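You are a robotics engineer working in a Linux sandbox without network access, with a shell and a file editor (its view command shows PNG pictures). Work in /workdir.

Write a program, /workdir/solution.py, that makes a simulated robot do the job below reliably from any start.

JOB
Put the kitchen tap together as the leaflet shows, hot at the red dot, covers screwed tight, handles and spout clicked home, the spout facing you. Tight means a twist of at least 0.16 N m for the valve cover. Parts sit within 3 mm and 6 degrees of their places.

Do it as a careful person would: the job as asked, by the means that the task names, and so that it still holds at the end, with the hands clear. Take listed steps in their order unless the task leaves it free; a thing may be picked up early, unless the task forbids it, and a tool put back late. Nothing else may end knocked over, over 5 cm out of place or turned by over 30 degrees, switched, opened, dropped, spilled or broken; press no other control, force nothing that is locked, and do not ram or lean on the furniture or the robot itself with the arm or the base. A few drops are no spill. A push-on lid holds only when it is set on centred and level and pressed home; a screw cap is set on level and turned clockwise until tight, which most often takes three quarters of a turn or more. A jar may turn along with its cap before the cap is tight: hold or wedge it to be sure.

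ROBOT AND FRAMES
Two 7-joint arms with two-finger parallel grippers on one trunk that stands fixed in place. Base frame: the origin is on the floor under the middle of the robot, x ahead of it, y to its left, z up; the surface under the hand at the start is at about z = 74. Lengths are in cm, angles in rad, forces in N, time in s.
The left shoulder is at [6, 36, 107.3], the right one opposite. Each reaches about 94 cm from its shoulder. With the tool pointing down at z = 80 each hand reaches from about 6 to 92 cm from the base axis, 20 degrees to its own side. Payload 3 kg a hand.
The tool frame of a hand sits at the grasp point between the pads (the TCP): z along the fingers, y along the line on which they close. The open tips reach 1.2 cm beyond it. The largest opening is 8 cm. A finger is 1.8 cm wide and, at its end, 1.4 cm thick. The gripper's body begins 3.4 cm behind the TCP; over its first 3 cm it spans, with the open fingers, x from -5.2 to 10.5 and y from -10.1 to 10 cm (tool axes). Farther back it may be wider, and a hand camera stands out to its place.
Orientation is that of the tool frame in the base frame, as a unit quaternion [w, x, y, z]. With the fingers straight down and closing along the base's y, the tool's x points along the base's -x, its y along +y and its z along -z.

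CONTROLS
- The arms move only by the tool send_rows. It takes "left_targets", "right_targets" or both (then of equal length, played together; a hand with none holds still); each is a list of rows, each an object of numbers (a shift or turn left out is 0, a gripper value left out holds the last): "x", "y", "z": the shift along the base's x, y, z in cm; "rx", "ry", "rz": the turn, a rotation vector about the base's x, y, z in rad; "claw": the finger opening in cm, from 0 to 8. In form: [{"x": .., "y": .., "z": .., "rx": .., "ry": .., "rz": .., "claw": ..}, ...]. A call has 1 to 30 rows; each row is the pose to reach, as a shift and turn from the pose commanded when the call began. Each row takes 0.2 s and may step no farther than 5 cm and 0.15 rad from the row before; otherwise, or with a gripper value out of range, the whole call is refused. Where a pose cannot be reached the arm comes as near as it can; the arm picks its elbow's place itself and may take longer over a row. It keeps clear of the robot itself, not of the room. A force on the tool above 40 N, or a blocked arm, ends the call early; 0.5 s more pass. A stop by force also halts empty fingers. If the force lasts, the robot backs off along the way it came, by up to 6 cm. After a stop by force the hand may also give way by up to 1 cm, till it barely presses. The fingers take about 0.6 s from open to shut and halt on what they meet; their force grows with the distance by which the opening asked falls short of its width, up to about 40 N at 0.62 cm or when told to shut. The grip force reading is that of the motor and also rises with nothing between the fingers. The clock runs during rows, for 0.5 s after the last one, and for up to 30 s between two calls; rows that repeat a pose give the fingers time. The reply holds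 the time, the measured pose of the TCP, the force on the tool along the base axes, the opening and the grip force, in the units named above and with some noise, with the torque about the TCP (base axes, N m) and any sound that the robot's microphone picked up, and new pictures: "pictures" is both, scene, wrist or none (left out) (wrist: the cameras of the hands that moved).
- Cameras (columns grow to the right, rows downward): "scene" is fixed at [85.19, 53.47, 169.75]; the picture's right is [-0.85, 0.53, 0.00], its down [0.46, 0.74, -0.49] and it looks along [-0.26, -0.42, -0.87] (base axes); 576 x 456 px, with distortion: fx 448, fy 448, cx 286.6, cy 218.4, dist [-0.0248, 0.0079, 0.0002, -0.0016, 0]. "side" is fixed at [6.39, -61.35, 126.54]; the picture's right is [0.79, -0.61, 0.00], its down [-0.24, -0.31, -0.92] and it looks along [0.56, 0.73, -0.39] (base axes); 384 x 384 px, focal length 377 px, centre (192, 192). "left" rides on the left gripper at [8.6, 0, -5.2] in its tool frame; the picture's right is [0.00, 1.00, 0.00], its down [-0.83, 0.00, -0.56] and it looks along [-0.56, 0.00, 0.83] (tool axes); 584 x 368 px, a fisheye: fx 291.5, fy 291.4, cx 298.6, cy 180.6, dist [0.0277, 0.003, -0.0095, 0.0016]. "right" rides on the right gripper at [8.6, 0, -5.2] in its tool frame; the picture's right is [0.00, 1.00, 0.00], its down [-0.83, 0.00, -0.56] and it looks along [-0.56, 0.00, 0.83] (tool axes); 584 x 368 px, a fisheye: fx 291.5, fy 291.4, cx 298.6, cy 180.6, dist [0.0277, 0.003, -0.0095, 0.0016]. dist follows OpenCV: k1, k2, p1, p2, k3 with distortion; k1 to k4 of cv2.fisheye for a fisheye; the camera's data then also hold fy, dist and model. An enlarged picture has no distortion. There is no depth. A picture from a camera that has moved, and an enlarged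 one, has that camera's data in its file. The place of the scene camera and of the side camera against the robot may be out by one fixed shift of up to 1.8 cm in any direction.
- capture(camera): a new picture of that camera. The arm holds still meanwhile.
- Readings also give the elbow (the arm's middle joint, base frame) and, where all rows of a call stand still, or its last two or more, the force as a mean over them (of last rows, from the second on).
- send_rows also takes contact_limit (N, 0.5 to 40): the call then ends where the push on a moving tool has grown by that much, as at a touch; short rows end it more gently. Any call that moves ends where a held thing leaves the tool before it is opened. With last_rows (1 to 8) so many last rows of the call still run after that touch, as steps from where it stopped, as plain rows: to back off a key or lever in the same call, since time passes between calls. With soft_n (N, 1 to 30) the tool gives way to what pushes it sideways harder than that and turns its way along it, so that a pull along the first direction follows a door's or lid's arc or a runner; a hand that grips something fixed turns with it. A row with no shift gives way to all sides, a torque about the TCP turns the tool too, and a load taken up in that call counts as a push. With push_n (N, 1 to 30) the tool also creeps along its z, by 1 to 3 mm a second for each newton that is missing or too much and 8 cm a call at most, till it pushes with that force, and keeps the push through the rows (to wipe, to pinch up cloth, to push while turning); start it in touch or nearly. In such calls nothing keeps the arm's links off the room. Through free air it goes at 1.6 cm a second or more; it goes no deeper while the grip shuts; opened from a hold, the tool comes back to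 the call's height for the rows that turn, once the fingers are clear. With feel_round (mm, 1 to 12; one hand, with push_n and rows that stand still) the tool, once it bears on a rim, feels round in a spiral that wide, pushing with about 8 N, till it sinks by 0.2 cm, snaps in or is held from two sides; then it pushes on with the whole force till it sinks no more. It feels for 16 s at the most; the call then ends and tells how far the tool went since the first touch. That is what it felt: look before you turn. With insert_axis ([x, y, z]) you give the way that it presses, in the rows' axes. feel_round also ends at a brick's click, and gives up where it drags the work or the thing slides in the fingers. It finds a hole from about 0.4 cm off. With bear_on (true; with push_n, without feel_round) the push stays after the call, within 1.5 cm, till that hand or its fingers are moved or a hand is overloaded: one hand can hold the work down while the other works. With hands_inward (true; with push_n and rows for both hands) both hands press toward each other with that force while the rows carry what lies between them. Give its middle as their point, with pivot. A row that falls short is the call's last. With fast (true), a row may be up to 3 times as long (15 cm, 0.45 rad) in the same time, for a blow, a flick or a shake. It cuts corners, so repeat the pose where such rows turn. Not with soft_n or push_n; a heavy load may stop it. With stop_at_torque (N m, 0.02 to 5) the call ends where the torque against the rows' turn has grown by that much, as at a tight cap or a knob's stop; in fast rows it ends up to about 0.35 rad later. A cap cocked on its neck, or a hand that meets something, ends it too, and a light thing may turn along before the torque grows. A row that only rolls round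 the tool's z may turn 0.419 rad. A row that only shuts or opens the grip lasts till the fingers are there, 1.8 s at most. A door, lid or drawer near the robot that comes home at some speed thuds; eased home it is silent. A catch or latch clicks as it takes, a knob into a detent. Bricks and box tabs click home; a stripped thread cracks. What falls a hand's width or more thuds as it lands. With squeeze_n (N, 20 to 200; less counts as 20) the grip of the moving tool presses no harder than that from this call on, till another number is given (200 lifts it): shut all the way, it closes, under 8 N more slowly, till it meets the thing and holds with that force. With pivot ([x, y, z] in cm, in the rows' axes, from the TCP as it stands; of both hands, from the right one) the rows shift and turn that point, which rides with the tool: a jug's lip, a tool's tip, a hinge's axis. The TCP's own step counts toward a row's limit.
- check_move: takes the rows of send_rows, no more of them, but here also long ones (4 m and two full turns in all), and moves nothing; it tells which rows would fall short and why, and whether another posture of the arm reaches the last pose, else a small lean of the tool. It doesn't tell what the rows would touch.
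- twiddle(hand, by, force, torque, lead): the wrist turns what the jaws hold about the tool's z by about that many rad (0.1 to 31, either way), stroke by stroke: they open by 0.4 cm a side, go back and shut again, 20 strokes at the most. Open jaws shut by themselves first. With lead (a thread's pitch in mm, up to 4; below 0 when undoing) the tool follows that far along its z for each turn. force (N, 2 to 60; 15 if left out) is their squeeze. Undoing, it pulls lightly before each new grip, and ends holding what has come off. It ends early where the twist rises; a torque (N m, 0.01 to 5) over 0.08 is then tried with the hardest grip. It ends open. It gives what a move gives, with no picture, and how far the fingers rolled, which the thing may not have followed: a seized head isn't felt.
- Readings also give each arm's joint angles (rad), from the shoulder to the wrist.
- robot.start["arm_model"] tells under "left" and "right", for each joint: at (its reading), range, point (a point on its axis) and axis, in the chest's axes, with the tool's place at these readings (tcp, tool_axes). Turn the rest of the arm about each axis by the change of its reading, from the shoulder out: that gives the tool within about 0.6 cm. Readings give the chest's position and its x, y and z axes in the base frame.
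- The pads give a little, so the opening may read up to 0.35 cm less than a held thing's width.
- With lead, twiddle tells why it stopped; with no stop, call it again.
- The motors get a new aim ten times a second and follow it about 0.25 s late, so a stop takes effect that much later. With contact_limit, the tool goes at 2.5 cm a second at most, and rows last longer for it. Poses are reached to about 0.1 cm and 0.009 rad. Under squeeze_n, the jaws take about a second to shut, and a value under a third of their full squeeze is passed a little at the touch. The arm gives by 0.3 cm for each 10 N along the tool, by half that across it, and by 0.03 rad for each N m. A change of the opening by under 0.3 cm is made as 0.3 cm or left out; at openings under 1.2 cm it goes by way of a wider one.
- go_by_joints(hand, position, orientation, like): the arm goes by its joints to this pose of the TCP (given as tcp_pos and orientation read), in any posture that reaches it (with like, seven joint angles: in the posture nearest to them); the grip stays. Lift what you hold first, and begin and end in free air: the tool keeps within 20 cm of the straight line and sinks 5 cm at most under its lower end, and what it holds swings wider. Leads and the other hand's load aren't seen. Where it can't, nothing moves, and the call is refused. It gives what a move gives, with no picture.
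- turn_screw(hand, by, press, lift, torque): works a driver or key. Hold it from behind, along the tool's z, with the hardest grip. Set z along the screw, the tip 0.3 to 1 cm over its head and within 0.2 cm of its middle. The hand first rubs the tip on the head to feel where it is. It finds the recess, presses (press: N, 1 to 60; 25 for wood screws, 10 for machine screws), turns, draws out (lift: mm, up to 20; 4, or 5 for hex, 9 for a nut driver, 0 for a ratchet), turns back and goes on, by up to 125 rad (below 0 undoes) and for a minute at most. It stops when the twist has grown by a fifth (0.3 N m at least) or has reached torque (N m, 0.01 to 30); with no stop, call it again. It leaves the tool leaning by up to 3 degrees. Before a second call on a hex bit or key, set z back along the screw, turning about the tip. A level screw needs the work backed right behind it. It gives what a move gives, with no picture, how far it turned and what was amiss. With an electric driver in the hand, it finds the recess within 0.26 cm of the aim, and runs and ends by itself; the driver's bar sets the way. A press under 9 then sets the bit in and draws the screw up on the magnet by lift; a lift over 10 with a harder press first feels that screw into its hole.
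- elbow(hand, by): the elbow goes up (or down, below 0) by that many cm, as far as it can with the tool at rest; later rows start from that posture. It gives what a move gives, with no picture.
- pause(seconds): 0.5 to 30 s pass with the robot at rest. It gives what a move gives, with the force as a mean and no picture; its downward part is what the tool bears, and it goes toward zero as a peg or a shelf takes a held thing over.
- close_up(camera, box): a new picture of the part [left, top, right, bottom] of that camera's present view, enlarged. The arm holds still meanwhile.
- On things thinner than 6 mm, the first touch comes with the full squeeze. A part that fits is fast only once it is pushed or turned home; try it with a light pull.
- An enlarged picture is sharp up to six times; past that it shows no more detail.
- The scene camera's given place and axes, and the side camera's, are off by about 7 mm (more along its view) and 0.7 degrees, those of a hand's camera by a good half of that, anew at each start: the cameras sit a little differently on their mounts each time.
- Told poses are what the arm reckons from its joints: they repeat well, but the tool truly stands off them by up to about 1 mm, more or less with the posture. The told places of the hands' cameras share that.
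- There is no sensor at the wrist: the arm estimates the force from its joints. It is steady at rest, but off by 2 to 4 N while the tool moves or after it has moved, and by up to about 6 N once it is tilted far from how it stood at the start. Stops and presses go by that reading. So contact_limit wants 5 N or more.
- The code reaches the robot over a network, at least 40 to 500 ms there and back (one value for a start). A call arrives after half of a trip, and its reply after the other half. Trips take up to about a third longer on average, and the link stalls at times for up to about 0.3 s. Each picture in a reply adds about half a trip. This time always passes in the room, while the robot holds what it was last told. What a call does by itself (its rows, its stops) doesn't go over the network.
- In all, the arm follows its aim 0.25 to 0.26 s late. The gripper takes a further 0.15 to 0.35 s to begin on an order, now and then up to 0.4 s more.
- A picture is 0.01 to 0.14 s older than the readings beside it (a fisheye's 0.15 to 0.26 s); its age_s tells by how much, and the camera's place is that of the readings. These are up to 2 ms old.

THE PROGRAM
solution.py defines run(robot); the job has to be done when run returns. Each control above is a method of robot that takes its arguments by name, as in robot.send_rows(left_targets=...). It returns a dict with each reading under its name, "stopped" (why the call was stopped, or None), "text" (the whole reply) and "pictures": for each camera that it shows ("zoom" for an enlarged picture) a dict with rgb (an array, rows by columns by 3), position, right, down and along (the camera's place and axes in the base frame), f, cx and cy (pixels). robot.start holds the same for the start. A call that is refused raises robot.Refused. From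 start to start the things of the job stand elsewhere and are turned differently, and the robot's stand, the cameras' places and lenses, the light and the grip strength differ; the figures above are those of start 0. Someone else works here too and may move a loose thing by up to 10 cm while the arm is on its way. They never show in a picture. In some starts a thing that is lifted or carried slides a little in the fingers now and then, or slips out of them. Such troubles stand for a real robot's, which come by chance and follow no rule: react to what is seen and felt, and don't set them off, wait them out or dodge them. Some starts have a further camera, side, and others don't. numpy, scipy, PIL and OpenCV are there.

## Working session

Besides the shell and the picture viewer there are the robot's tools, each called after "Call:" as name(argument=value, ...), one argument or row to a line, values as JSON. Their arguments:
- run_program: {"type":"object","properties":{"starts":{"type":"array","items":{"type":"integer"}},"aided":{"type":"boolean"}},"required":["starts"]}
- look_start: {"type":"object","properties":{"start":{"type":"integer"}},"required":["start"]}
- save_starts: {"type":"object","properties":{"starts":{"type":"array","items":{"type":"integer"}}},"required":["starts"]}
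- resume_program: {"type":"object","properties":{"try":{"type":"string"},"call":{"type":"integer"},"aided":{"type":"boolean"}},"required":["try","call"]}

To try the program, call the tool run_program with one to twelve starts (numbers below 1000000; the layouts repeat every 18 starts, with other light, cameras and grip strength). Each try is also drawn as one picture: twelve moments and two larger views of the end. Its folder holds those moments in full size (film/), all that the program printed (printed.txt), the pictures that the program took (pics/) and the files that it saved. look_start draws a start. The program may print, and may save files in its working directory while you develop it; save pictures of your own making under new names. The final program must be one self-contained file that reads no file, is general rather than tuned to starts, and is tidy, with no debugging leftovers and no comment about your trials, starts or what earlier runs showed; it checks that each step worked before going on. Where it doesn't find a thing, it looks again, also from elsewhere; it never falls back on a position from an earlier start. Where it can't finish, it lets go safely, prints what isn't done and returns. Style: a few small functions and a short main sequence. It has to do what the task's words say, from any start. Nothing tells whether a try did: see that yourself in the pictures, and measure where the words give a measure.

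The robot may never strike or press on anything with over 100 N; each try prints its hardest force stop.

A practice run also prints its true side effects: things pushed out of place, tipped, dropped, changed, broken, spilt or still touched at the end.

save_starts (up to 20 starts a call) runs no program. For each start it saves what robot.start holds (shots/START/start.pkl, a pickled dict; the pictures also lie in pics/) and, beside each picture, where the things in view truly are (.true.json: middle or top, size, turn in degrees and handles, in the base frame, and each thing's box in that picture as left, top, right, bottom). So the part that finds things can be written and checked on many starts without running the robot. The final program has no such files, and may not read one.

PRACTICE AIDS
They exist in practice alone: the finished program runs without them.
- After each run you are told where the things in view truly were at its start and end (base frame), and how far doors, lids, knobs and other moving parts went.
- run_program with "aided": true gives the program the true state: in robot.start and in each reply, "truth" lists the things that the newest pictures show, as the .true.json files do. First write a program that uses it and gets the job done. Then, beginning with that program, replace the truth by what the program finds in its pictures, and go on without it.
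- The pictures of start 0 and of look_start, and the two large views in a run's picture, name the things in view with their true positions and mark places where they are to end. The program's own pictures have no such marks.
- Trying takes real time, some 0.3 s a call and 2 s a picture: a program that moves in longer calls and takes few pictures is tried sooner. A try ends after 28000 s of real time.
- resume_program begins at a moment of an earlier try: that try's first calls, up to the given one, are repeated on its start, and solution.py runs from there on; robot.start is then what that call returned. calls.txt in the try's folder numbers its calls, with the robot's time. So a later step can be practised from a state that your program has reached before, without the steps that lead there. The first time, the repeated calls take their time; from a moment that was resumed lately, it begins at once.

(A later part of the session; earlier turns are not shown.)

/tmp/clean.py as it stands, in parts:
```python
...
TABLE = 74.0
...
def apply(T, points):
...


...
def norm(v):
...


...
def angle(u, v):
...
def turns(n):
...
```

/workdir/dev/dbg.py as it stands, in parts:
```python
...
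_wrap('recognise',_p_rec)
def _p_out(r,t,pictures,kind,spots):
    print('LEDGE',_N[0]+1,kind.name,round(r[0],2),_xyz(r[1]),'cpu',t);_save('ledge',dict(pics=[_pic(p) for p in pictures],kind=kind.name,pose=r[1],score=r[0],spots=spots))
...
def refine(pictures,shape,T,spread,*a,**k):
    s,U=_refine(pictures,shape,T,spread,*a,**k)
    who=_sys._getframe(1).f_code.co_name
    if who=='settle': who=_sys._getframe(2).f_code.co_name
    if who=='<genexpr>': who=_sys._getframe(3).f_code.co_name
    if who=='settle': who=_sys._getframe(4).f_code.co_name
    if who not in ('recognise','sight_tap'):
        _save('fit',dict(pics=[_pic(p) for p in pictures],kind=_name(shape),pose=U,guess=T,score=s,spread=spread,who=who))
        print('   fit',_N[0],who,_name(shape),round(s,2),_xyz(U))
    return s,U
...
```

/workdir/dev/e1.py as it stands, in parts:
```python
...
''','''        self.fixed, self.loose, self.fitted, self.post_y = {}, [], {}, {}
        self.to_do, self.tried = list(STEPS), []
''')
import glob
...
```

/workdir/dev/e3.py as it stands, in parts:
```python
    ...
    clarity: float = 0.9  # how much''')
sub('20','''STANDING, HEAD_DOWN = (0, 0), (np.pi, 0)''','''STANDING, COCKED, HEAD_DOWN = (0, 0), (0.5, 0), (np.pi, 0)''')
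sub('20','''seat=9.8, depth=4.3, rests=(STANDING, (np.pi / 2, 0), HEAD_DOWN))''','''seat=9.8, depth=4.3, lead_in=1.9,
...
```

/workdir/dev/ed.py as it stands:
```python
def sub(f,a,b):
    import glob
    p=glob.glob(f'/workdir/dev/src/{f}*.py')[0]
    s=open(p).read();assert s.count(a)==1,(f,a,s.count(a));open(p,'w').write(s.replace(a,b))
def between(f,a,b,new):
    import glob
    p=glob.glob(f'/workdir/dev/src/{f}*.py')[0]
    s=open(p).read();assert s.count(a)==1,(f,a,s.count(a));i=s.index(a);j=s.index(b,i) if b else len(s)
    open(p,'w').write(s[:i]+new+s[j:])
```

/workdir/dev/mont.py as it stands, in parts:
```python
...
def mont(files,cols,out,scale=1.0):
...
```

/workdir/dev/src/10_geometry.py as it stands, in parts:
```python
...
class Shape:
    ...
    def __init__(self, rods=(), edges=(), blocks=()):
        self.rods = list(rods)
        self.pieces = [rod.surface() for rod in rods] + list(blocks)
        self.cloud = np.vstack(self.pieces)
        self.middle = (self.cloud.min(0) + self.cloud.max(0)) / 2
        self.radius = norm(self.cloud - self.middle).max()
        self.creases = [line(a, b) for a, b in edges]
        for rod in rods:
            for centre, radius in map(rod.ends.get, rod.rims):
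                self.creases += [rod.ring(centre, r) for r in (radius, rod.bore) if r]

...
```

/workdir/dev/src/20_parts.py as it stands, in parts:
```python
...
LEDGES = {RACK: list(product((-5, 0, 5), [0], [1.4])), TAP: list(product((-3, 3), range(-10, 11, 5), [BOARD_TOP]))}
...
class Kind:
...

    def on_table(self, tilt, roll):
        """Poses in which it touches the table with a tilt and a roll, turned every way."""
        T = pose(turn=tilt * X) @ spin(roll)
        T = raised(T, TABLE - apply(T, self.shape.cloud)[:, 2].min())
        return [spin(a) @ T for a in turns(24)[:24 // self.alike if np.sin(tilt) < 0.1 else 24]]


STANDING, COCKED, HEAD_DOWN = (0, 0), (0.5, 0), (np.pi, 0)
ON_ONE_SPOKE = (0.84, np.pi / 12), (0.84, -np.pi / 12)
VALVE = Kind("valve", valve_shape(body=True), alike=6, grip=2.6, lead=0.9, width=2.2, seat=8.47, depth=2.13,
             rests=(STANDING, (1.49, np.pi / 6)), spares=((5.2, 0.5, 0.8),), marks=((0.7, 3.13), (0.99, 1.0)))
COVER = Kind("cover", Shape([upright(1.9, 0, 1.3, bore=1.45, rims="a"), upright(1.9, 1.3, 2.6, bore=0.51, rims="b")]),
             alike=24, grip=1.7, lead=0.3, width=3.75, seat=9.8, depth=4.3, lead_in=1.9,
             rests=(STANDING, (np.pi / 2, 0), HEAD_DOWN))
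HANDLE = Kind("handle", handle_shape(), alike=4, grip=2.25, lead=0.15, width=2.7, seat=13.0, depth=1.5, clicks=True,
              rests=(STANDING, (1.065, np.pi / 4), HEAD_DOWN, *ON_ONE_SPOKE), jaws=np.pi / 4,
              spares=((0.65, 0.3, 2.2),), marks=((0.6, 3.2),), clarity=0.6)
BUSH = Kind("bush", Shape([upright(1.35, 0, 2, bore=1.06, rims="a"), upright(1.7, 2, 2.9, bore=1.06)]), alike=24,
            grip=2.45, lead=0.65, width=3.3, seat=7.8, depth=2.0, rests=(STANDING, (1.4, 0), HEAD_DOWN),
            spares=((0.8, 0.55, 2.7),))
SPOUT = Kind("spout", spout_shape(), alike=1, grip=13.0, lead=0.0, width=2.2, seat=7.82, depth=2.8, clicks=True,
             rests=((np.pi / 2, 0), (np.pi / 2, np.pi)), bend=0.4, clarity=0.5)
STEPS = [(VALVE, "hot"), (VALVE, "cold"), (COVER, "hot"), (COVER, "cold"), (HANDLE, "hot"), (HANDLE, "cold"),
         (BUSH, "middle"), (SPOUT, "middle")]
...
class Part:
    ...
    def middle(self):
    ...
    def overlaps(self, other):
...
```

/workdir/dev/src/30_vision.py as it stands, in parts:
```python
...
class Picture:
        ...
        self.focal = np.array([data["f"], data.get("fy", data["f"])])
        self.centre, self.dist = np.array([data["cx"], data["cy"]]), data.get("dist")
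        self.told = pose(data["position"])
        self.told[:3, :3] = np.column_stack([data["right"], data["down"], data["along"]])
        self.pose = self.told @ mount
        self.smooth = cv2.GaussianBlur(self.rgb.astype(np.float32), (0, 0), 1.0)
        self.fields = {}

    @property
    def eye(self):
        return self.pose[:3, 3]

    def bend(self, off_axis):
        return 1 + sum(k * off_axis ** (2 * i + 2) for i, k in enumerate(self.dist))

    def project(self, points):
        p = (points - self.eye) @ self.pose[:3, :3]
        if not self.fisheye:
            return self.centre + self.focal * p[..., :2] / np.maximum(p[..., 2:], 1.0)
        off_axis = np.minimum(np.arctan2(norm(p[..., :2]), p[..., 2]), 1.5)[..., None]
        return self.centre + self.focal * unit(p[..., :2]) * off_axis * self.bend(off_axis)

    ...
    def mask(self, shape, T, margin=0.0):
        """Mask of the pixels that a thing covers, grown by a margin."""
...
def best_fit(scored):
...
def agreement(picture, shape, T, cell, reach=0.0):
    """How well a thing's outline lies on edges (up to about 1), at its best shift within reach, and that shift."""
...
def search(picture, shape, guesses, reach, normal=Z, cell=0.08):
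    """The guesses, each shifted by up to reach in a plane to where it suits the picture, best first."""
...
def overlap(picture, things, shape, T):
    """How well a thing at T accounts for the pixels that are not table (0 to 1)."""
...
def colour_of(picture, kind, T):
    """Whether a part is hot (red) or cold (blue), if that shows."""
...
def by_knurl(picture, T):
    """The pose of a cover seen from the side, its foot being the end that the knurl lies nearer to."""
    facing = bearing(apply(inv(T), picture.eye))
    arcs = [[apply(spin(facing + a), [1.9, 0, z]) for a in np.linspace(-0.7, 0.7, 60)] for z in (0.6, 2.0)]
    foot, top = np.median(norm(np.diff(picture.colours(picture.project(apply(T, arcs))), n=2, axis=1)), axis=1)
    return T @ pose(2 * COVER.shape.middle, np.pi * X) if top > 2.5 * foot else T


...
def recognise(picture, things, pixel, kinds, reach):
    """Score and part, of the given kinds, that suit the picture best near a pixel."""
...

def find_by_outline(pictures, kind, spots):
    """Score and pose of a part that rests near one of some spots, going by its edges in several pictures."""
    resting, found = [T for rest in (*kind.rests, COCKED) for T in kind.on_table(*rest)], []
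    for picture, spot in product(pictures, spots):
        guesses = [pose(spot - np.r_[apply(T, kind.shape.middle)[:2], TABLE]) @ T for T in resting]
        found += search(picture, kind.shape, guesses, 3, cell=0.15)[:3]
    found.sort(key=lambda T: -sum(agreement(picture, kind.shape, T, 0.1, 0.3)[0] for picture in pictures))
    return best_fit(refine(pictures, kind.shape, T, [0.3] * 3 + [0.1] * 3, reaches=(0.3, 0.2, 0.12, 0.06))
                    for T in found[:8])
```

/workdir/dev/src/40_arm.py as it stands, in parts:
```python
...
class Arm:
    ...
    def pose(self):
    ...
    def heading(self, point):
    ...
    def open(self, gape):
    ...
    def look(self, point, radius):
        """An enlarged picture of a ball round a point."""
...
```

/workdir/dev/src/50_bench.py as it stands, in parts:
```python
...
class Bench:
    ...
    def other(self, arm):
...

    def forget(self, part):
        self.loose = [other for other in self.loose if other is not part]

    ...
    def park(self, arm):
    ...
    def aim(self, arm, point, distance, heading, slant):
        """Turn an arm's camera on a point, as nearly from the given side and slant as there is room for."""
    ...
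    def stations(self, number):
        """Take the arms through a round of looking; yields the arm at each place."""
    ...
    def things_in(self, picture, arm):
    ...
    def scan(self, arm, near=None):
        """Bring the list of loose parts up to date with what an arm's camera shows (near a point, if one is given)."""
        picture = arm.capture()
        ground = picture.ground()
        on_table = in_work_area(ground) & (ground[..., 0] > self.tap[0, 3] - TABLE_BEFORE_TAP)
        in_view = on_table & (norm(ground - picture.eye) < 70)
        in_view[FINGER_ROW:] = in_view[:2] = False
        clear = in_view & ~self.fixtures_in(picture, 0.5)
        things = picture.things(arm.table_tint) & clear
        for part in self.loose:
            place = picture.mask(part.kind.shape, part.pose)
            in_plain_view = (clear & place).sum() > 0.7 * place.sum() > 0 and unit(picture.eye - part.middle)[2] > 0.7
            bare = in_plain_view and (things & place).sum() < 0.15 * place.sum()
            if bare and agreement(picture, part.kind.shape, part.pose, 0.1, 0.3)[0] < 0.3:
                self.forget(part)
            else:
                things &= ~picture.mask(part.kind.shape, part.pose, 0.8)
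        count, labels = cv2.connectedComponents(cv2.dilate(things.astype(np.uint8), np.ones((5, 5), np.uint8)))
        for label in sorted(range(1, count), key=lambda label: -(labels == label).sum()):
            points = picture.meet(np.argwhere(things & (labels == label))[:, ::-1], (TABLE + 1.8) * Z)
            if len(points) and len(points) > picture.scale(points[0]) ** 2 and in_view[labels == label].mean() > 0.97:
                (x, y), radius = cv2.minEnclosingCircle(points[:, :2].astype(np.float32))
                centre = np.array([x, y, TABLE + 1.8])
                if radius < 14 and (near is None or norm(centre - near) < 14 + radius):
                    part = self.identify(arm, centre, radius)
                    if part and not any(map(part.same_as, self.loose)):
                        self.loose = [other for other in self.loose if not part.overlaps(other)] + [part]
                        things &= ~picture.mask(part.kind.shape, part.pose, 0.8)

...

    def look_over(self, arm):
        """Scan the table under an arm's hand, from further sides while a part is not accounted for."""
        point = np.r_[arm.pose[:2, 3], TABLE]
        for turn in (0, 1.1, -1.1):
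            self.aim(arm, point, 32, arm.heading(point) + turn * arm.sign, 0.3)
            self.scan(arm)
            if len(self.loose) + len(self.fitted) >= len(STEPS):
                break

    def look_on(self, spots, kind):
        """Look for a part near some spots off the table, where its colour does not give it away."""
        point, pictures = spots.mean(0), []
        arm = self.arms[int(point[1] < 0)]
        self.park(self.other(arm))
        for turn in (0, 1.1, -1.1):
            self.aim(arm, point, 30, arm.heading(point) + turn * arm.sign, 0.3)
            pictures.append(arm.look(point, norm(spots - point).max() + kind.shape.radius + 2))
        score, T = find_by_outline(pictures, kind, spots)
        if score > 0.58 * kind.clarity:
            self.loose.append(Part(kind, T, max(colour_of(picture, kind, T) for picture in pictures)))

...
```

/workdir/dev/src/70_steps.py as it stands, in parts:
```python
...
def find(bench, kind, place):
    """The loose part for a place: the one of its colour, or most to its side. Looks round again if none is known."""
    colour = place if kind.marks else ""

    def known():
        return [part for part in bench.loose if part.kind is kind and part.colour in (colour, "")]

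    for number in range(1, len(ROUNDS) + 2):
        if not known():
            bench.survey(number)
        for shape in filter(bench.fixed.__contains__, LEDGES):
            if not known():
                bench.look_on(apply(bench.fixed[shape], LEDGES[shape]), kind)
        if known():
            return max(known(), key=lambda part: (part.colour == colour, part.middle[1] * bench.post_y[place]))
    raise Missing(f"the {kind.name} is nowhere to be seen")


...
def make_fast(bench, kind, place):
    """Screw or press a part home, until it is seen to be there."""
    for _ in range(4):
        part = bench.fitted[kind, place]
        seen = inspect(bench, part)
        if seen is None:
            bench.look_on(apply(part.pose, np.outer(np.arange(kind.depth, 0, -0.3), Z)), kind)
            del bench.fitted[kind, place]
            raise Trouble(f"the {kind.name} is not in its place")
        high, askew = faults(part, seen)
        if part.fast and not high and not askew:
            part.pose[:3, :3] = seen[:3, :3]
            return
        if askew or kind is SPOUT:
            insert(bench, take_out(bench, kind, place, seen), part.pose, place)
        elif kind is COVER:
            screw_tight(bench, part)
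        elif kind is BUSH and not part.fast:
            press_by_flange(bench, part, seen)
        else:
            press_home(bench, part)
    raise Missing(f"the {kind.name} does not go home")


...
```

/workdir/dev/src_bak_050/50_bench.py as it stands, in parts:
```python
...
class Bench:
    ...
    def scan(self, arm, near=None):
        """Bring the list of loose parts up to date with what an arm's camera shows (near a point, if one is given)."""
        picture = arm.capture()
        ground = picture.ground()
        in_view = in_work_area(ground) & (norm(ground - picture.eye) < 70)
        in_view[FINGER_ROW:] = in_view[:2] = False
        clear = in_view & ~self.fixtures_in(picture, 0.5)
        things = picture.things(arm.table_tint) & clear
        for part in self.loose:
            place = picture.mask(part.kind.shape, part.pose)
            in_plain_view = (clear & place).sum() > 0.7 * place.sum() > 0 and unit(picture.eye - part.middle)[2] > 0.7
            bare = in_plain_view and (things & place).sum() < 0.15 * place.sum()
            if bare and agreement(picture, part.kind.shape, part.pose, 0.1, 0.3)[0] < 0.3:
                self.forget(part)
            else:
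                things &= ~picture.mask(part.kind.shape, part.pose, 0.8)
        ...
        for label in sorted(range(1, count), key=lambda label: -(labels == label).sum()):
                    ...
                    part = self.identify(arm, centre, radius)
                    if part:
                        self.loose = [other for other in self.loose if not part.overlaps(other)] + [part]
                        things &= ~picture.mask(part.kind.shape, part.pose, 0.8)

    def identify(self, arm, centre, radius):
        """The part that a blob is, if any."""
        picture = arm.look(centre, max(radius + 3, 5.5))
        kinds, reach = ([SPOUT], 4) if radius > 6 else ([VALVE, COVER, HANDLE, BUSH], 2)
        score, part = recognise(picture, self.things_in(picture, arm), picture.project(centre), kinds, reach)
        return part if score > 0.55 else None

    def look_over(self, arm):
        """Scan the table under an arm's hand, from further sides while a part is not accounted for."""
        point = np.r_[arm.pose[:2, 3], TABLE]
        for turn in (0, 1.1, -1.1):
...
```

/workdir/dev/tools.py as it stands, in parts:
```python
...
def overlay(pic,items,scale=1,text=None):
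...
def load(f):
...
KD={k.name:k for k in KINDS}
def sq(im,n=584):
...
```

```bash
cd /workdir/dev; cat > e4.py <<'E'
from ed import *
sub('10','''        self.radius = norm(self.cloud - self.middle).max()
''','''        self.radius = norm(self.cloud - self.middle).max()
        self.upended = pose(2 * self.middle[2] * Z, np.pi * X)
''')
sub('20','STANDING, COCKED, HEAD_DOWN = (0, 0), (0.5, 0), (np.pi, 0)','STANDING, HEAD_DOWN = (0, 0), (np.pi, 0)')
sub('20','''    def on_table(self, tilt, roll):''','''    @property
    def leanings(self):
        """Tilts and rolls in which it may lean on something."""
        return [*self.rests, *product(turns(16)[1:8], np.arange(0, 2 * np.pi / self.alike, 0.4))]

    def on_table(self, tilt, roll):''')
sub('30','T @ pose(2 * COVER.shape.middle, np.pi * X) if','T @ COVER.shape.upended if')
between('30','def find_by_outline',None,'''def find_by_outline(pictures, kind, spots, rests):
    """Score and pose of a part that rests near one of some spots, going by its edges in several pictures."""
    def fit(T):
        return refine(pictures, kind.shape, T, [0.3] * 3 + [0.1] * 3, reaches=(0.3, 0.2, 0.12, 0.06))

    resting, found = [T for rest in rests for T in kind.on_table(*rest)], []
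    for picture, spot in product(pictures, spots):
        guesses = [pose(spot - np.r_[apply(T, kind.shape.middle)[:2], TABLE]) @ T for T in resting]
        found += search(picture, kind.shape, guesses, 3, cell=0.15)[:5]
    found.sort(key=lambda T: -sum(agreement(picture, kind.shape, T, 0.1, 0.3)[0] for picture in pictures))
    score, T = best_fit(map(fit, found[:8]))
    return best_fit([(score, T), fit(T @ kind.shape.upended)])


''')
sub('50','        self.to_do, self.tried = list(STEPS), []\n','        self.to_do, self.tried, self.blobs = list(STEPS), [], []\n')
sub('50','''    def forget(self, part):''','''    def note(self, part):
        """Count a part among the loose ones, in place of any that it would overlap."""
        if not any(map(part.same_as, self.loose)):
            self.loose = [other for other in self.loose if not part.overlaps(other)] + [part]

    def forget(self, part):''')
between('50','                    if part and not any(map(part.same_as','    def look_over','''                    if part:
                        self.note(part)
                        things &= ~picture.mask(part.kind.shape, part.pose, 0.8)
                    elif all(norm(centre - other) > 2.5 for other in self.blobs):
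                        self.blobs.append(centre)

    def identify(self, arm, centre, radius):
        """The part that a blob is, if any."""
        picture = arm.look(centre, max(radius + 3, 5.5))
        kinds, reach, enough = ([SPOUT], 4, 0.55) if radius > 6 else ([VALVE, COVER, HANDLE, BUSH], 2, 0.66)
        score, part = recognise(picture, self.things_in(picture, arm), picture.project(centre), kinds, reach)
        return part if score > enough else None

''')
between('50','    def look_on',None,'''    def odd_spots(self):
        """Spots on the table with a blob that was not made out, or with a kind of part of which there are too many."""
        seen, needed = [part.kind for part in [*self.loose, *self.fitted.values()]], [kind for kind, _ in STEPS]
        surplus = [part.middle for part in self.loose if seen.count(part.kind) > needed.count(part.kind)]
        return [np.r_[point[:2], TABLE] for point in self.blobs + surplus]

    def look_on(self, spots, kind, rests):
        """Look for a part by its outline alone, from three sides, where it may rest on or lean against something."""
        point, pictures = spots.mean(0), []
        arm = self.arms[int(point[1] < 0)]
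        self.park(self.other(arm))
        for turn in (0, 1.1, -1.1):
            self.aim(arm, point, 30, arm.heading(point) + turn * arm.sign, 0.3)
            pictures.append(arm.look(point, norm(spots - point).max() + kind.shape.radius + 3))
        score, T = find_by_outline(pictures, kind, spots, rests)
        if score > 0.62 * kind.clarity:
            self.note(Part(kind, T, max(colour_of(picture, kind, T) for picture in pictures)))

    def survey(self, number=0):
        self.blobs = []
        for arm in self.stations(number):
            self.scan(arm)


''')
sub('70','''        for shape in filter(bench.fixed.__contains__, LEDGES):
            if not known():
                bench.look_on(apply(bench.fixed[shape], LEDGES[shape]), kind)
''','''        for spot in bench.odd_spots():
            if not known():
                bench.look_on(spot[None], kind, kind.leanings)
        for shape in filter(bench.fixed.__contains__, LEDGES):
            if not known():
                bench.look_on(apply(bench.fixed[shape], LEDGES[shape]), kind, kind.leanings if number == 2 else kind.rests)
''')
sub('70','np.arange(kind.depth, 0, -0.3), Z)), kind)','np.arange(kind.depth, 0, -0.3), Z)), kind, kind.leanings)')
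s=open('dbg.py').read().replace('def _p_out(r,t,pictures,kind,spots):','def _p_out(r,t,pictures,kind,spots,rests):').replace("if who=='settle': who=_sys._getframe(2).f_code.co_name\n","if who=='fit': return s,U\n    if who=='settle': who=_sys._getframe(2).f_code.co_name\n",1);open('dbg.py','w').write(s)
E
cp -r src src_bak_077; python3 e4.py; awk 'length>120' src/*.py; cat > t45.py <<'E'
from tools import *
import time
d=load('/workdir/runs/077_start153/106_ledge.pkl')
s,T=find_by_outline(d['pics'],COVER,np.array([[76.6,10.6,74]]),COVER.leanings);print(round(s/.9,2),apply(T,COVER.shape.middle),round(np.degrees(angle(T[:3,2],Z))))
k=int(sys.argv[1])
fs=sorted(glob.glob('/workdir/runs/0*/*_ledge.pkl'));seen=set()
for f in fs:
    d=load(f);kind=KD[d['kind']]
    if 'spots' not in d: continue
    key=(f[14:26],kind.name,len(d['spots']),d['score']>.5*kind.clarity)
    if key in seen: continue
    seen.add(key)
    if len(seen)%2!=k: continue
    t=time.time();s,T=find_by_outline(d['pics'],kind,d['spots'],kind.leanings)
    print(f[14:],kind.name,len(d['spots']),'old',round(d['score']/kind.clarity,2),round(np.degrees(angle(d['pose'][:3,2],Z))),'new',round(s/kind.clarity,2),T[:3,3].round(1),round(np.degrees(angle(T[:3,2],Z))),round(time.time()-t),flush=True)
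E
(timeout 560 python3 t45.py 0 > o0.txt 2>&1 &  timeout 560 python3 t45.py 1 > o1.txt 2>&1; wait); cat o0.txt o1.txt | cut -c1-170
```

```text
                bench.look_on(apply(bench.fixed[shape], LEDGES[shape]), kind, kind.leanings if number == 2 else kind.rests)
0.74 [76.194 11.125 76.295] 37
036_start55/020_ledge.pkl cover 10 old 0.44 90 new 0.49 [ 63.9 -15.4  79.7] 85 49
037_start55/041_ledge.pkl valve 3 old 0.45 85 new 0.83 [74.4 15.3 76.5] 98 45
037_start58/047_ledge.pkl valve 3 old 0.08 85 new 0.19 [72.6 15.3 80.7] 156 46
037_start58/130_ledge.pkl handle 3 old 0.93 0 new 1.01 [78.4 14.8 75.3] 1 73
037_start58/178_ledge.pkl bush 10 old 1.25 0 new 1.26 [70.6 -9.9 77.8] 0 55
037_start60/102_ledge.pkl cover 10 old 0.99 0 new 1.01 [71.6  7.8 77.8] 2 49
0.74 [76.194 11.125 76.295] 37
036_start55/011_ledge.pkl cover 3 old 0.8 0 new 0.79 [68.9 14.9 75.4] 2 15
037_start55/028_ledge.pkl valve 3 old 0.92 0 new 0.94 [72.2 14.9 75.4] 0 41
037_start55/050_ledge.pkl valve 10 old 0.23 0 new 0.38 [ 68.9 -13.7  84.2] 156 147
037_start58/056_ledge.pkl valve 10 old 0.84 0 new 0.89 [70.7 -9.8 77.9] 0 143
037_start58/169_ledge.pkl bush 3 old 0.28 80 new 0.29 [72.9 15.2 76. ] 80 15
037_start60/093_ledge.pkl cover 3 old 0.25 90 new 0.35 [82.  24.8 75.9] 66 14
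037_start60/187_ledge.pkl handle 3 old 0.19 61 new 0.33 [81.3 25.6 76.2] 68 68
037_start62/024_ledge.pkl valve 3 old 0.85 0 new 0.86 [67.3 20.4 75.4] 0 42
```

```bash
cd /workdir/dev; cat > t46.py <<'E'
from tools import *
d=load('/workdir/runs/077_start153/106_ledge.pkl');P=d['pics']
s,T=find_by_outline(P,COVER,np.array([[76.6,10.6,74]]),COVER.leanings);ims=[]
for U in (T,T@COVER.shape.upended):
    s,U=refine(P,COVER.shape,U,[.3]*3+[.1]*3,reaches=(.3,.2,.12,.06))
    print(round(s,2),apply(U,COVER.shape.middle),U[:3,2],[round(agreement(p,COVER.shape,U,.035)[0],2) for p in P])
    for p in P:
        c=(p.project(apply(U,COVER.shape.middle))*3).astype(int);im=overlay(p,[(COVER.shape,U)],3);ims.append(sq(im[max(0,c[1]-250):c[1]+250,max(0,c[0]-250):c[0]+250]))
mont(ims,3,'a.png',.7)
E
python3 t46.py
```

```text
0.67 [76.194 11.125 76.296] [-0.003 -0.6    0.8  ] [np.float64(0.71), np.float64(0.47), np.float64(0.84)]
0.75 [76.194 11.15  76.313] [ 0.001  0.6   -0.8  ] [np.float64(0.79), np.float64(0.52), np.float64(0.95)]
```

View /workdir/dev/a.png

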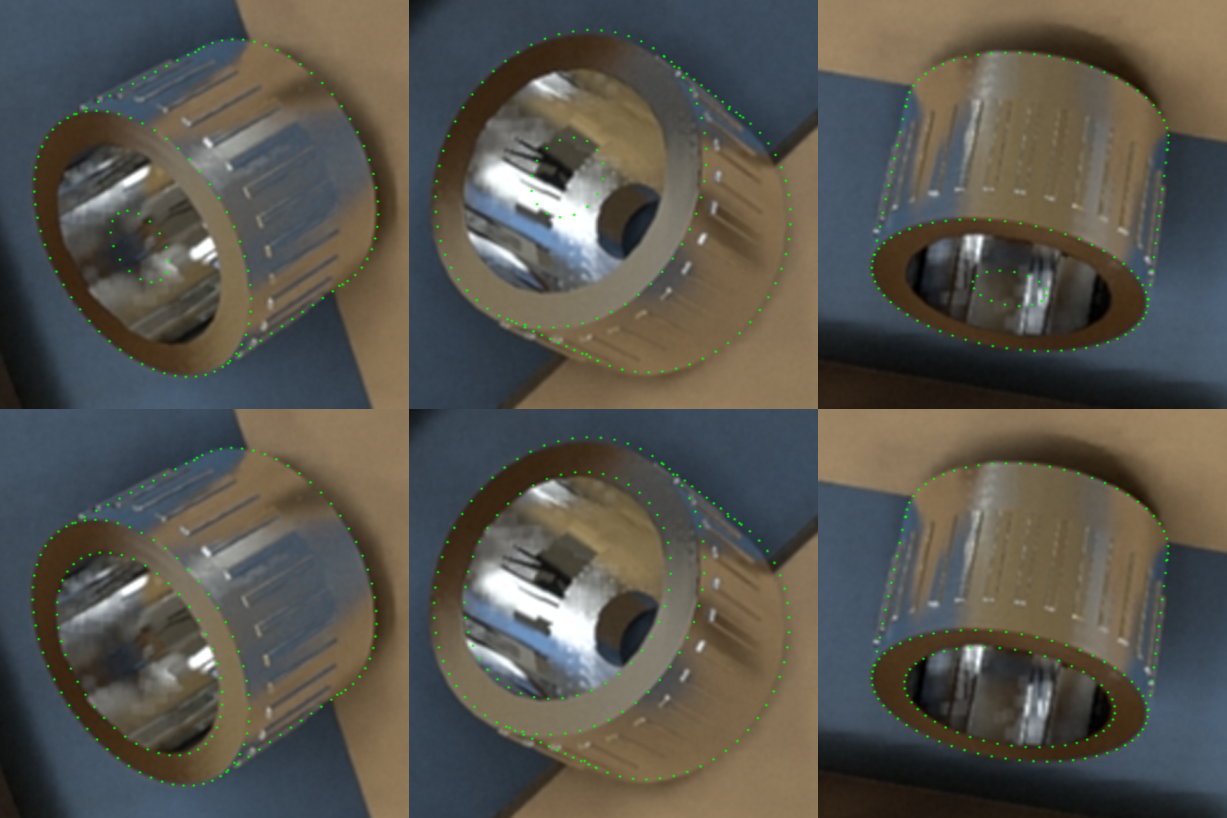

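```bash
cd /workdir/dev; grep -n "def find_by_outline" src/*.py; awk 'length>120{print FILENAME": "FNR}' src/*.py; ls src; wc -l src/*.py
```

```text
src/30_vision.py:244:def find_by_outline(pictures, kind, spots, rests):
src/70_steps.py: 18
10_geometry.py
20_parts.py
30_vision.py
40_arm.py
50_bench.py
60_plan.py
70_steps.py
  192 src/10_geometry.py
  146 src/20_parts.py
  257 src/30_vision.py
  190 src/40_arm.py
  270 src/50_bench.py
  228 src/60_plan.py
  416 src/70_steps.py
 1699 total
```

```bash
cd /workdir/dev; cat src/30_vision.py
```

```text
# ---------------------------------------------------------------- pictures

FINGER_ROW = 245  # below this row a hand's camera sees its own fingers


class Picture:
    """A picture with its lens and the camera's pose (x right, y down, z along)."""

    def __init__(self, data, mount=np.eye(4)):
        self.rgb, self.fisheye = data["rgb"], data.get("model") == "fisheye"
        self.focal = np.array([data["f"], data.get("fy", data["f"])])
        self.centre, self.dist = np.array([data["cx"], data["cy"]]), data.get("dist")
        self.told = pose(data["position"])
        self.told[:3, :3] = np.column_stack([data["right"], data["down"], data["along"]])
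        self.pose = self.told @ mount
        self.smooth = cv2.GaussianBlur(self.rgb.astype(np.float32), (0, 0), 1.0)
        self.fields = {}

    @property
    def eye(self):
        return self.pose[:3, 3]

    def bend(self, off_axis):
        return 1 + sum(k * off_axis ** (2 * i + 2) for i, k in enumerate(self.dist))

    def project(self, points):
        p = (points - self.eye) @ self.pose[:3, :3]
        if not self.fisheye:
            return self.centre + self.focal * p[..., :2] / np.maximum(p[..., 2:], 1.0)
        off_axis = np.minimum(np.arctan2(norm(p[..., :2]), p[..., 2]), 1.5)[..., None]
        return self.centre + self.focal * unit(p[..., :2]) * off_axis * self.bend(off_axis)

    def meet(self, pixel, point, normal=Z):
        """Where the ray through a pixel meets a plane."""
        q = (np.asarray(pixel, float) - self.centre) / self.focal
        if self.fisheye:
            off_axis = bent = norm(q)[..., None]
            for _ in range(6):
                off_axis = bent / self.bend(off_axis)
            q = unit(q) * np.tan(np.minimum(off_axis, 1.5))
        ray = np.concatenate([q, np.ones_like(q[..., :1])], axis=-1) @ self.pose[:3, :3].T
        return self.eye + ray * ((point - self.eye) @ normal / (ray @ normal))[..., None]

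    def scale(self, point):
        """Pixels per cm at a point."""
        return self.focal[0] / max(norm(point - self.eye) if self.fisheye else (point - self.eye) @ self.pose[:3, 2], 1)

    def shows(self, pixels, border=2):
        return np.all((pixels > border) & (pixels < np.array(self.rgb.shape[1::-1]) - border), axis=-1)

    def colours(self, pixels):
        pixels = pixels.reshape(-1, *pixels.shape[-2:]).astype(np.float32)
        return cv2.remap(self.smooth, pixels, None, cv2.INTER_LINEAR, borderMode=cv2.BORDER_REPLICATE)

    @cached_property
    def tint(self):
        """How blue rather than red each pixel is, whatever its brightness."""
        return np.log((self.smooth[..., 2] + 12) / (self.smooth[..., 0] + 12))

    def ground(self):
        """The point of the table's plane that each pixel looks at."""
        return self.meet(np.dstack(np.indices(self.tint.shape)[::-1]), TABLE * Z)

    def things(self, table_tint):
        """Mask of the pixels that differ in tint from the bare table round them, or glare."""
        light = self.smooth.sum(2)
        glare = light > 1.7 * np.median(light)
        bare = ((np.abs(self.tint - table_tint) < 0.2) & ~glare).astype(np.float32)
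        total, weight = (cv2.blur(cv2.blur(a, (41, 41)), (41, 41)) for a in (self.tint * bare, bare))
        return glare | (np.abs(self.tint - (total + 0.01 * table_tint) / (weight + 0.01)) > 0.14)

    def mask(self, shape, T, margin=0.0):
        """Mask of the pixels that a thing covers, grown by a margin."""
        mask, width = np.zeros(self.tint.shape, np.uint8), round(2 * margin * self.scale(apply(T, shape.middle)))
        for piece in shape.pieces:
            hull = cv2.convexHull(np.round(self.project(apply(T, piece))).astype(np.int32))
            cv2.fillConvexPoly(mask, hull, 1)
            cv2.polylines(mask, [hull], True, 1, max(1, width))
        return mask > 0

    def trace(self, T, points, tangents):
        """Pixels and unit normals of an outline."""
        pixels = self.project(apply(T, points))
        along = unit(self.project(apply(T, points + 0.01 * tangents)) - pixels)
        return pixels, along[:, ::-1] * [1, -1]

    def edge_field(self, shrink):
        """Edge directions (doubled angles, of length about 1) in the picture shrunk by a factor."""
        if shrink not in self.fields:
            small = cv2.GaussianBlur(self.rgb.astype(np.float32), (0, 0), 0.7 * shrink)[::shrink, ::shrink]
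            gy, gx = np.gradient(small, axis=(0, 1))
            energy = (gx * gx + gy * gy).sum(2)
            doubled = np.dstack([(gx * gx - gy * gy).sum(2), 2 * (gx * gy).sum(2)])
            usual = 0.6 * energy + 0.4 * cv2.GaussianBlur(energy, (0, 0), 2.0) + 6 * np.median(energy) + 4
            self.fields[shrink] = np.pad(doubled / usual[..., None], ((1, 1), (1, 1), (0, 0)))
        return self.fields[shrink]

    def nearest_edges(self, pixels, normals, reach):
        """The clearest edge within reach pixels along each normal, and whether there is one."""
        steps = np.arange(-reach - 1, reach + 1.1, 0.5)
        profile = self.colours(pixels[:, None] + normals[:, None] * steps[:, None])
        slope, steps = norm(profile[:, 2:] - profile[:, :-2]), steps[1:-1]
        best = np.argmax((slope * (1 - 0.7 * (steps / (reach + 1)) ** 2))[:, 1:-1], axis=1) + 1
        before, peak, after = (slope[np.arange(len(best)), best + k] for k in (-1, 0, 1))
        between = np.clip(0.5 * (before - after) / np.minimum(before - 2 * peak + after, -1e-6), -1, 1)
        return pixels + normals * (steps[best] + 0.5 * between)[:, None], self.shows(pixels, reach) & (peak > 3)


# ---------------------------------------------------------------- fitting shapes to pictures

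def best_fit(scored):
    return max(scored, key=lambda item: item[0])


def agreement(picture, shape, T, cell, reach=0.0):
    """How well a thing's outline lies on edges (up to about 1), at its best shift within reach, and that shift."""
    scale = picture.scale(apply(T, shape.middle))
    shrink = max(1, round(scale * cell))
    edges, steps = picture.edge_field(shrink), int(np.ceil(reach * scale / shrink))
    pixels, normals = picture.trace(T, *shape.outline(T, picture.eye))
    doubled = np.column_stack([normals[:, 0] ** 2 - normals[:, 1] ** 2, 2 * normals[:, 0] * normals[:, 1]])
    cells = np.round(pixels / shrink).astype(int)[:, :, None] + np.arange(-steps, steps + 1) + 1
    columns, rows = np.clip(cells[:, 0], 0, edges.shape[1] - 1), np.clip(cells[:, 1], 0, edges.shape[0] - 1)
    scores = np.einsum("nijk,nk->ij", edges[rows[:, :, None], columns[:, None, :]], doubled) / len(pixels)
    return scores.max(), (np.array(np.unravel_index(scores.argmax(), scores.shape))[::-1] - steps) * shrink


def search(picture, shape, guesses, reach, normal=Z, cell=0.08):
    """The guesses, each shifted by up to reach in a plane to where it suits the picture, best first."""
    found = []
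    for T in guesses:
        middle = apply(T, shape.middle)
        score, shift = agreement(picture, shape, T, cell, reach)
        found.append((score, pose(picture.meet(picture.project(middle) + shift, middle, normal) - middle) @ T))
    return [T for _, T in sorted(found, key=lambda item: -item[0])]


def refine(pictures, shape, T, spread, axes=np.eye(4), reaches=(0.16, 0.08, 0.04, 0.03)):
    """Score and pose near T at which the outline lies on edges. spread: three shifts and three turns along axes."""
    pivot = axes.copy()
    pivot[:3, 3] = apply(T, shape.middle)
    rest, spread, x = inv(pivot) @ T, np.array(spread, float), np.zeros(6)

    def moved(x):
        return pivot @ pose(*(x * spread).reshape(2, 3)) @ rest

    def misses(x):
        rows = np.concatenate([((picture.project(apply(moved(x), points)) - edges) * normals).sum(1)
                               for picture, points, edges, normals in targets])
        return np.r_[np.sign(rows) * np.sqrt(np.log1p(rows ** 2)), x]

    for reach in reaches:
        targets = []
        for picture in pictures:
            points, tangents = shape.outline(T, picture.eye)
            pixels, normals = picture.trace(T, points, tangents)
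            width = max(2, round(reach * picture.scale(pivot[:3, 3])))
            edges, valid = picture.nearest_edges(pixels, normals, width)
            targets.append((picture, points[valid], edges[valid], normals[valid] / (0.3 * width)))
        x = least_squares(misses, x, max_nfev=8).x
        T = moved(x)
    return float(np.mean([agreement(picture, shape, T, 0.035)[0] for picture in pictures])), T


def place_outline(views, frame, size, poses):
    """Score and pose on the table at which a rectangle has things inside it and bare table round it."""
    def scores(poses, gap):
        inner, outer = (apply(frame, np.vstack([line(a, b, 2.5)[0] for a, b in rectangle(*(np.array(size) + g))]))
                        for g in (-gap, gap))
        total = 0
        for points, sign in ((inner, 1), (outer[outer[:, 2] < 8], -1)):
            points = np.einsum("pij,nj->pni", poses[:, :3, :3], points) + poses[:, None, :3, 3]
            seen = things = 0
            for picture, mask in views:
                pixels = picture.project(points)
                valid = picture.shows(pixels) & (pixels[..., 1] < FINGER_ROW)
                columns, rows = np.moveaxis(np.round(pixels).astype(int) * valid[..., None], -1, 0)
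                seen, things = seen + valid, things + mask[rows, columns] * valid
            total = total + sign * ((things + 0.05) / (seen + 0.1)).mean(1)
        return total

    best = poses[scores(poses, 1.6).argmax()]
    for step in (0.6, 0.2):
        poses = np.array([best @ pose((i * step, j * step, 0), 0.05 * k * step * Z)
                          for i, j, k in product(range(-4, 5), repeat=3)])
        best = poses[(scores(poses, 1.2) + scores(poses, 0.7) + scores(poses, 0.3)).argmax()]
    return scores(best[None], 1.6)[0], best


def overlap(picture, things, shape, T):
    """How well a thing at T accounts for the pixels that are not table (0 to 1)."""
    inside, near = picture.mask(shape, T, 0.1), picture.mask(shape, T, 0.9)
    covered = (things & inside).sum()
    return covered / max((things & near).sum(), 1) * min(1, covered / (0.45 * max(inside.sum(), 1)))


def colour_of(picture, kind, T):
    """Whether a part is hot (red) or cold (blue), if that shows."""
    if not kind.marks:
        return ""
    points = np.array([apply(spin(a), [r, 0, z]) for r, z in kind.marks for a in turns(24)])
    hidden = np.any([rod.hides(points, apply(inv(T), picture.eye)) for rod in kind.shape.rods], axis=0)
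    red, green, blue = picture.colours(picture.project(apply(T, points)))[0].T + 12
    hot, cold = (~hidden & (red > 1.6 * green)).sum(), (~hidden & (blue > 1.1 * red)).sum()
    return "" if max(hot, cold) < 6 else "hot" if hot > cold else "cold"


def by_knurl(picture, T):
    """The pose of a cover seen from the side, its foot being the end that the knurl lies nearer to."""
    facing = bearing(apply(inv(T), picture.eye))
    arcs = [[apply(spin(facing + a), [1.9, 0, z]) for a in np.linspace(-0.7, 0.7, 60)] for z in (0.6, 2.0)]
    foot, top = np.median(norm(np.diff(picture.colours(picture.project(apply(T, arcs))), n=2, axis=1)), axis=1)
    return T @ COVER.shape.upended if top > 2.5 * foot else T


ON_TABLE = (0.3, 0.3, 0, 0, 0, 0.1)


def settle(picture, things, kind, T, reach, tries=1):
    """Score (about 1 if it is there) and pose of a part that rests on the table within reach of T."""
    middle, cell = pose(apply(T, kind.shape.middle)), max(0.08, 0.02 * kind.shape.radius)
    guesses = [middle @ spin(a) @ inv(middle) @ T for a in np.linspace(-0.16, 0.16, 9)]
    score, T = best_fit(refine([picture], kind.shape, T, ON_TABLE, reaches=(2 * cell, cell, 0.04, 0.03))
                        for T in search(picture, kind.shape, guesses, reach, cell=cell)[:tries])
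    if kind is COVER and abs(T[2, 2]) < 0.5:
        T = by_knurl(picture, T)
    return score * overlap(picture, things, kind.shape, T) / kind.clarity, T


def recognise(picture, things, pixel, kinds, reach):
    """Score and part, of the given kinds, that suit the picture best near a pixel."""
    found = []
    for kind, rest in ((kind, rest) for kind in kinds for rest in kind.rests):
        guesses, coarse = [], max(0.12, 0.035 * kind.shape.radius)
        for T in kind.on_table(*rest):
            middle = apply(T, kind.shape.middle)
            guesses.append(pose(picture.meet(pixel, middle) - middle) @ T)
        for T in search(picture, kind.shape, guesses, reach, cell=coarse)[:2]:
            score, T = settle(picture, things, kind, T, 3 * coarse)
            found.append((score, Part(kind, T, colour_of(picture, kind, T))))
    return best_fit(found)


def find_by_outline(pictures, kind, spots, rests):
    """Score and pose of a part that rests near one of some spots, going by its edges in several pictures."""
    def fit(T):
        return refine(pictures, kind.shape, T, [0.3] * 3 + [0.1] * 3, reaches=(0.3, 0.2, 0.12, 0.06))

    resting, found = [T for rest in rests for T in kind.on_table(*rest)], []
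    for picture, spot in product(pictures, spots):
        guesses = [pose(spot - np.r_[apply(T, kind.shape.middle)[:2], TABLE]) @ T for T in resting]
        found += search(picture, kind.shape, guesses, 3, cell=0.15)[:5]
    found.sort(key=lambda T: -sum(agreement(picture, kind.shape, T, 0.1, 0.3)[0] for picture in pictures))
    score, T = best_fit(map(fit, found[:8]))
    return best_fit([(score, T), fit(T @ kind.shape.upended)])
```

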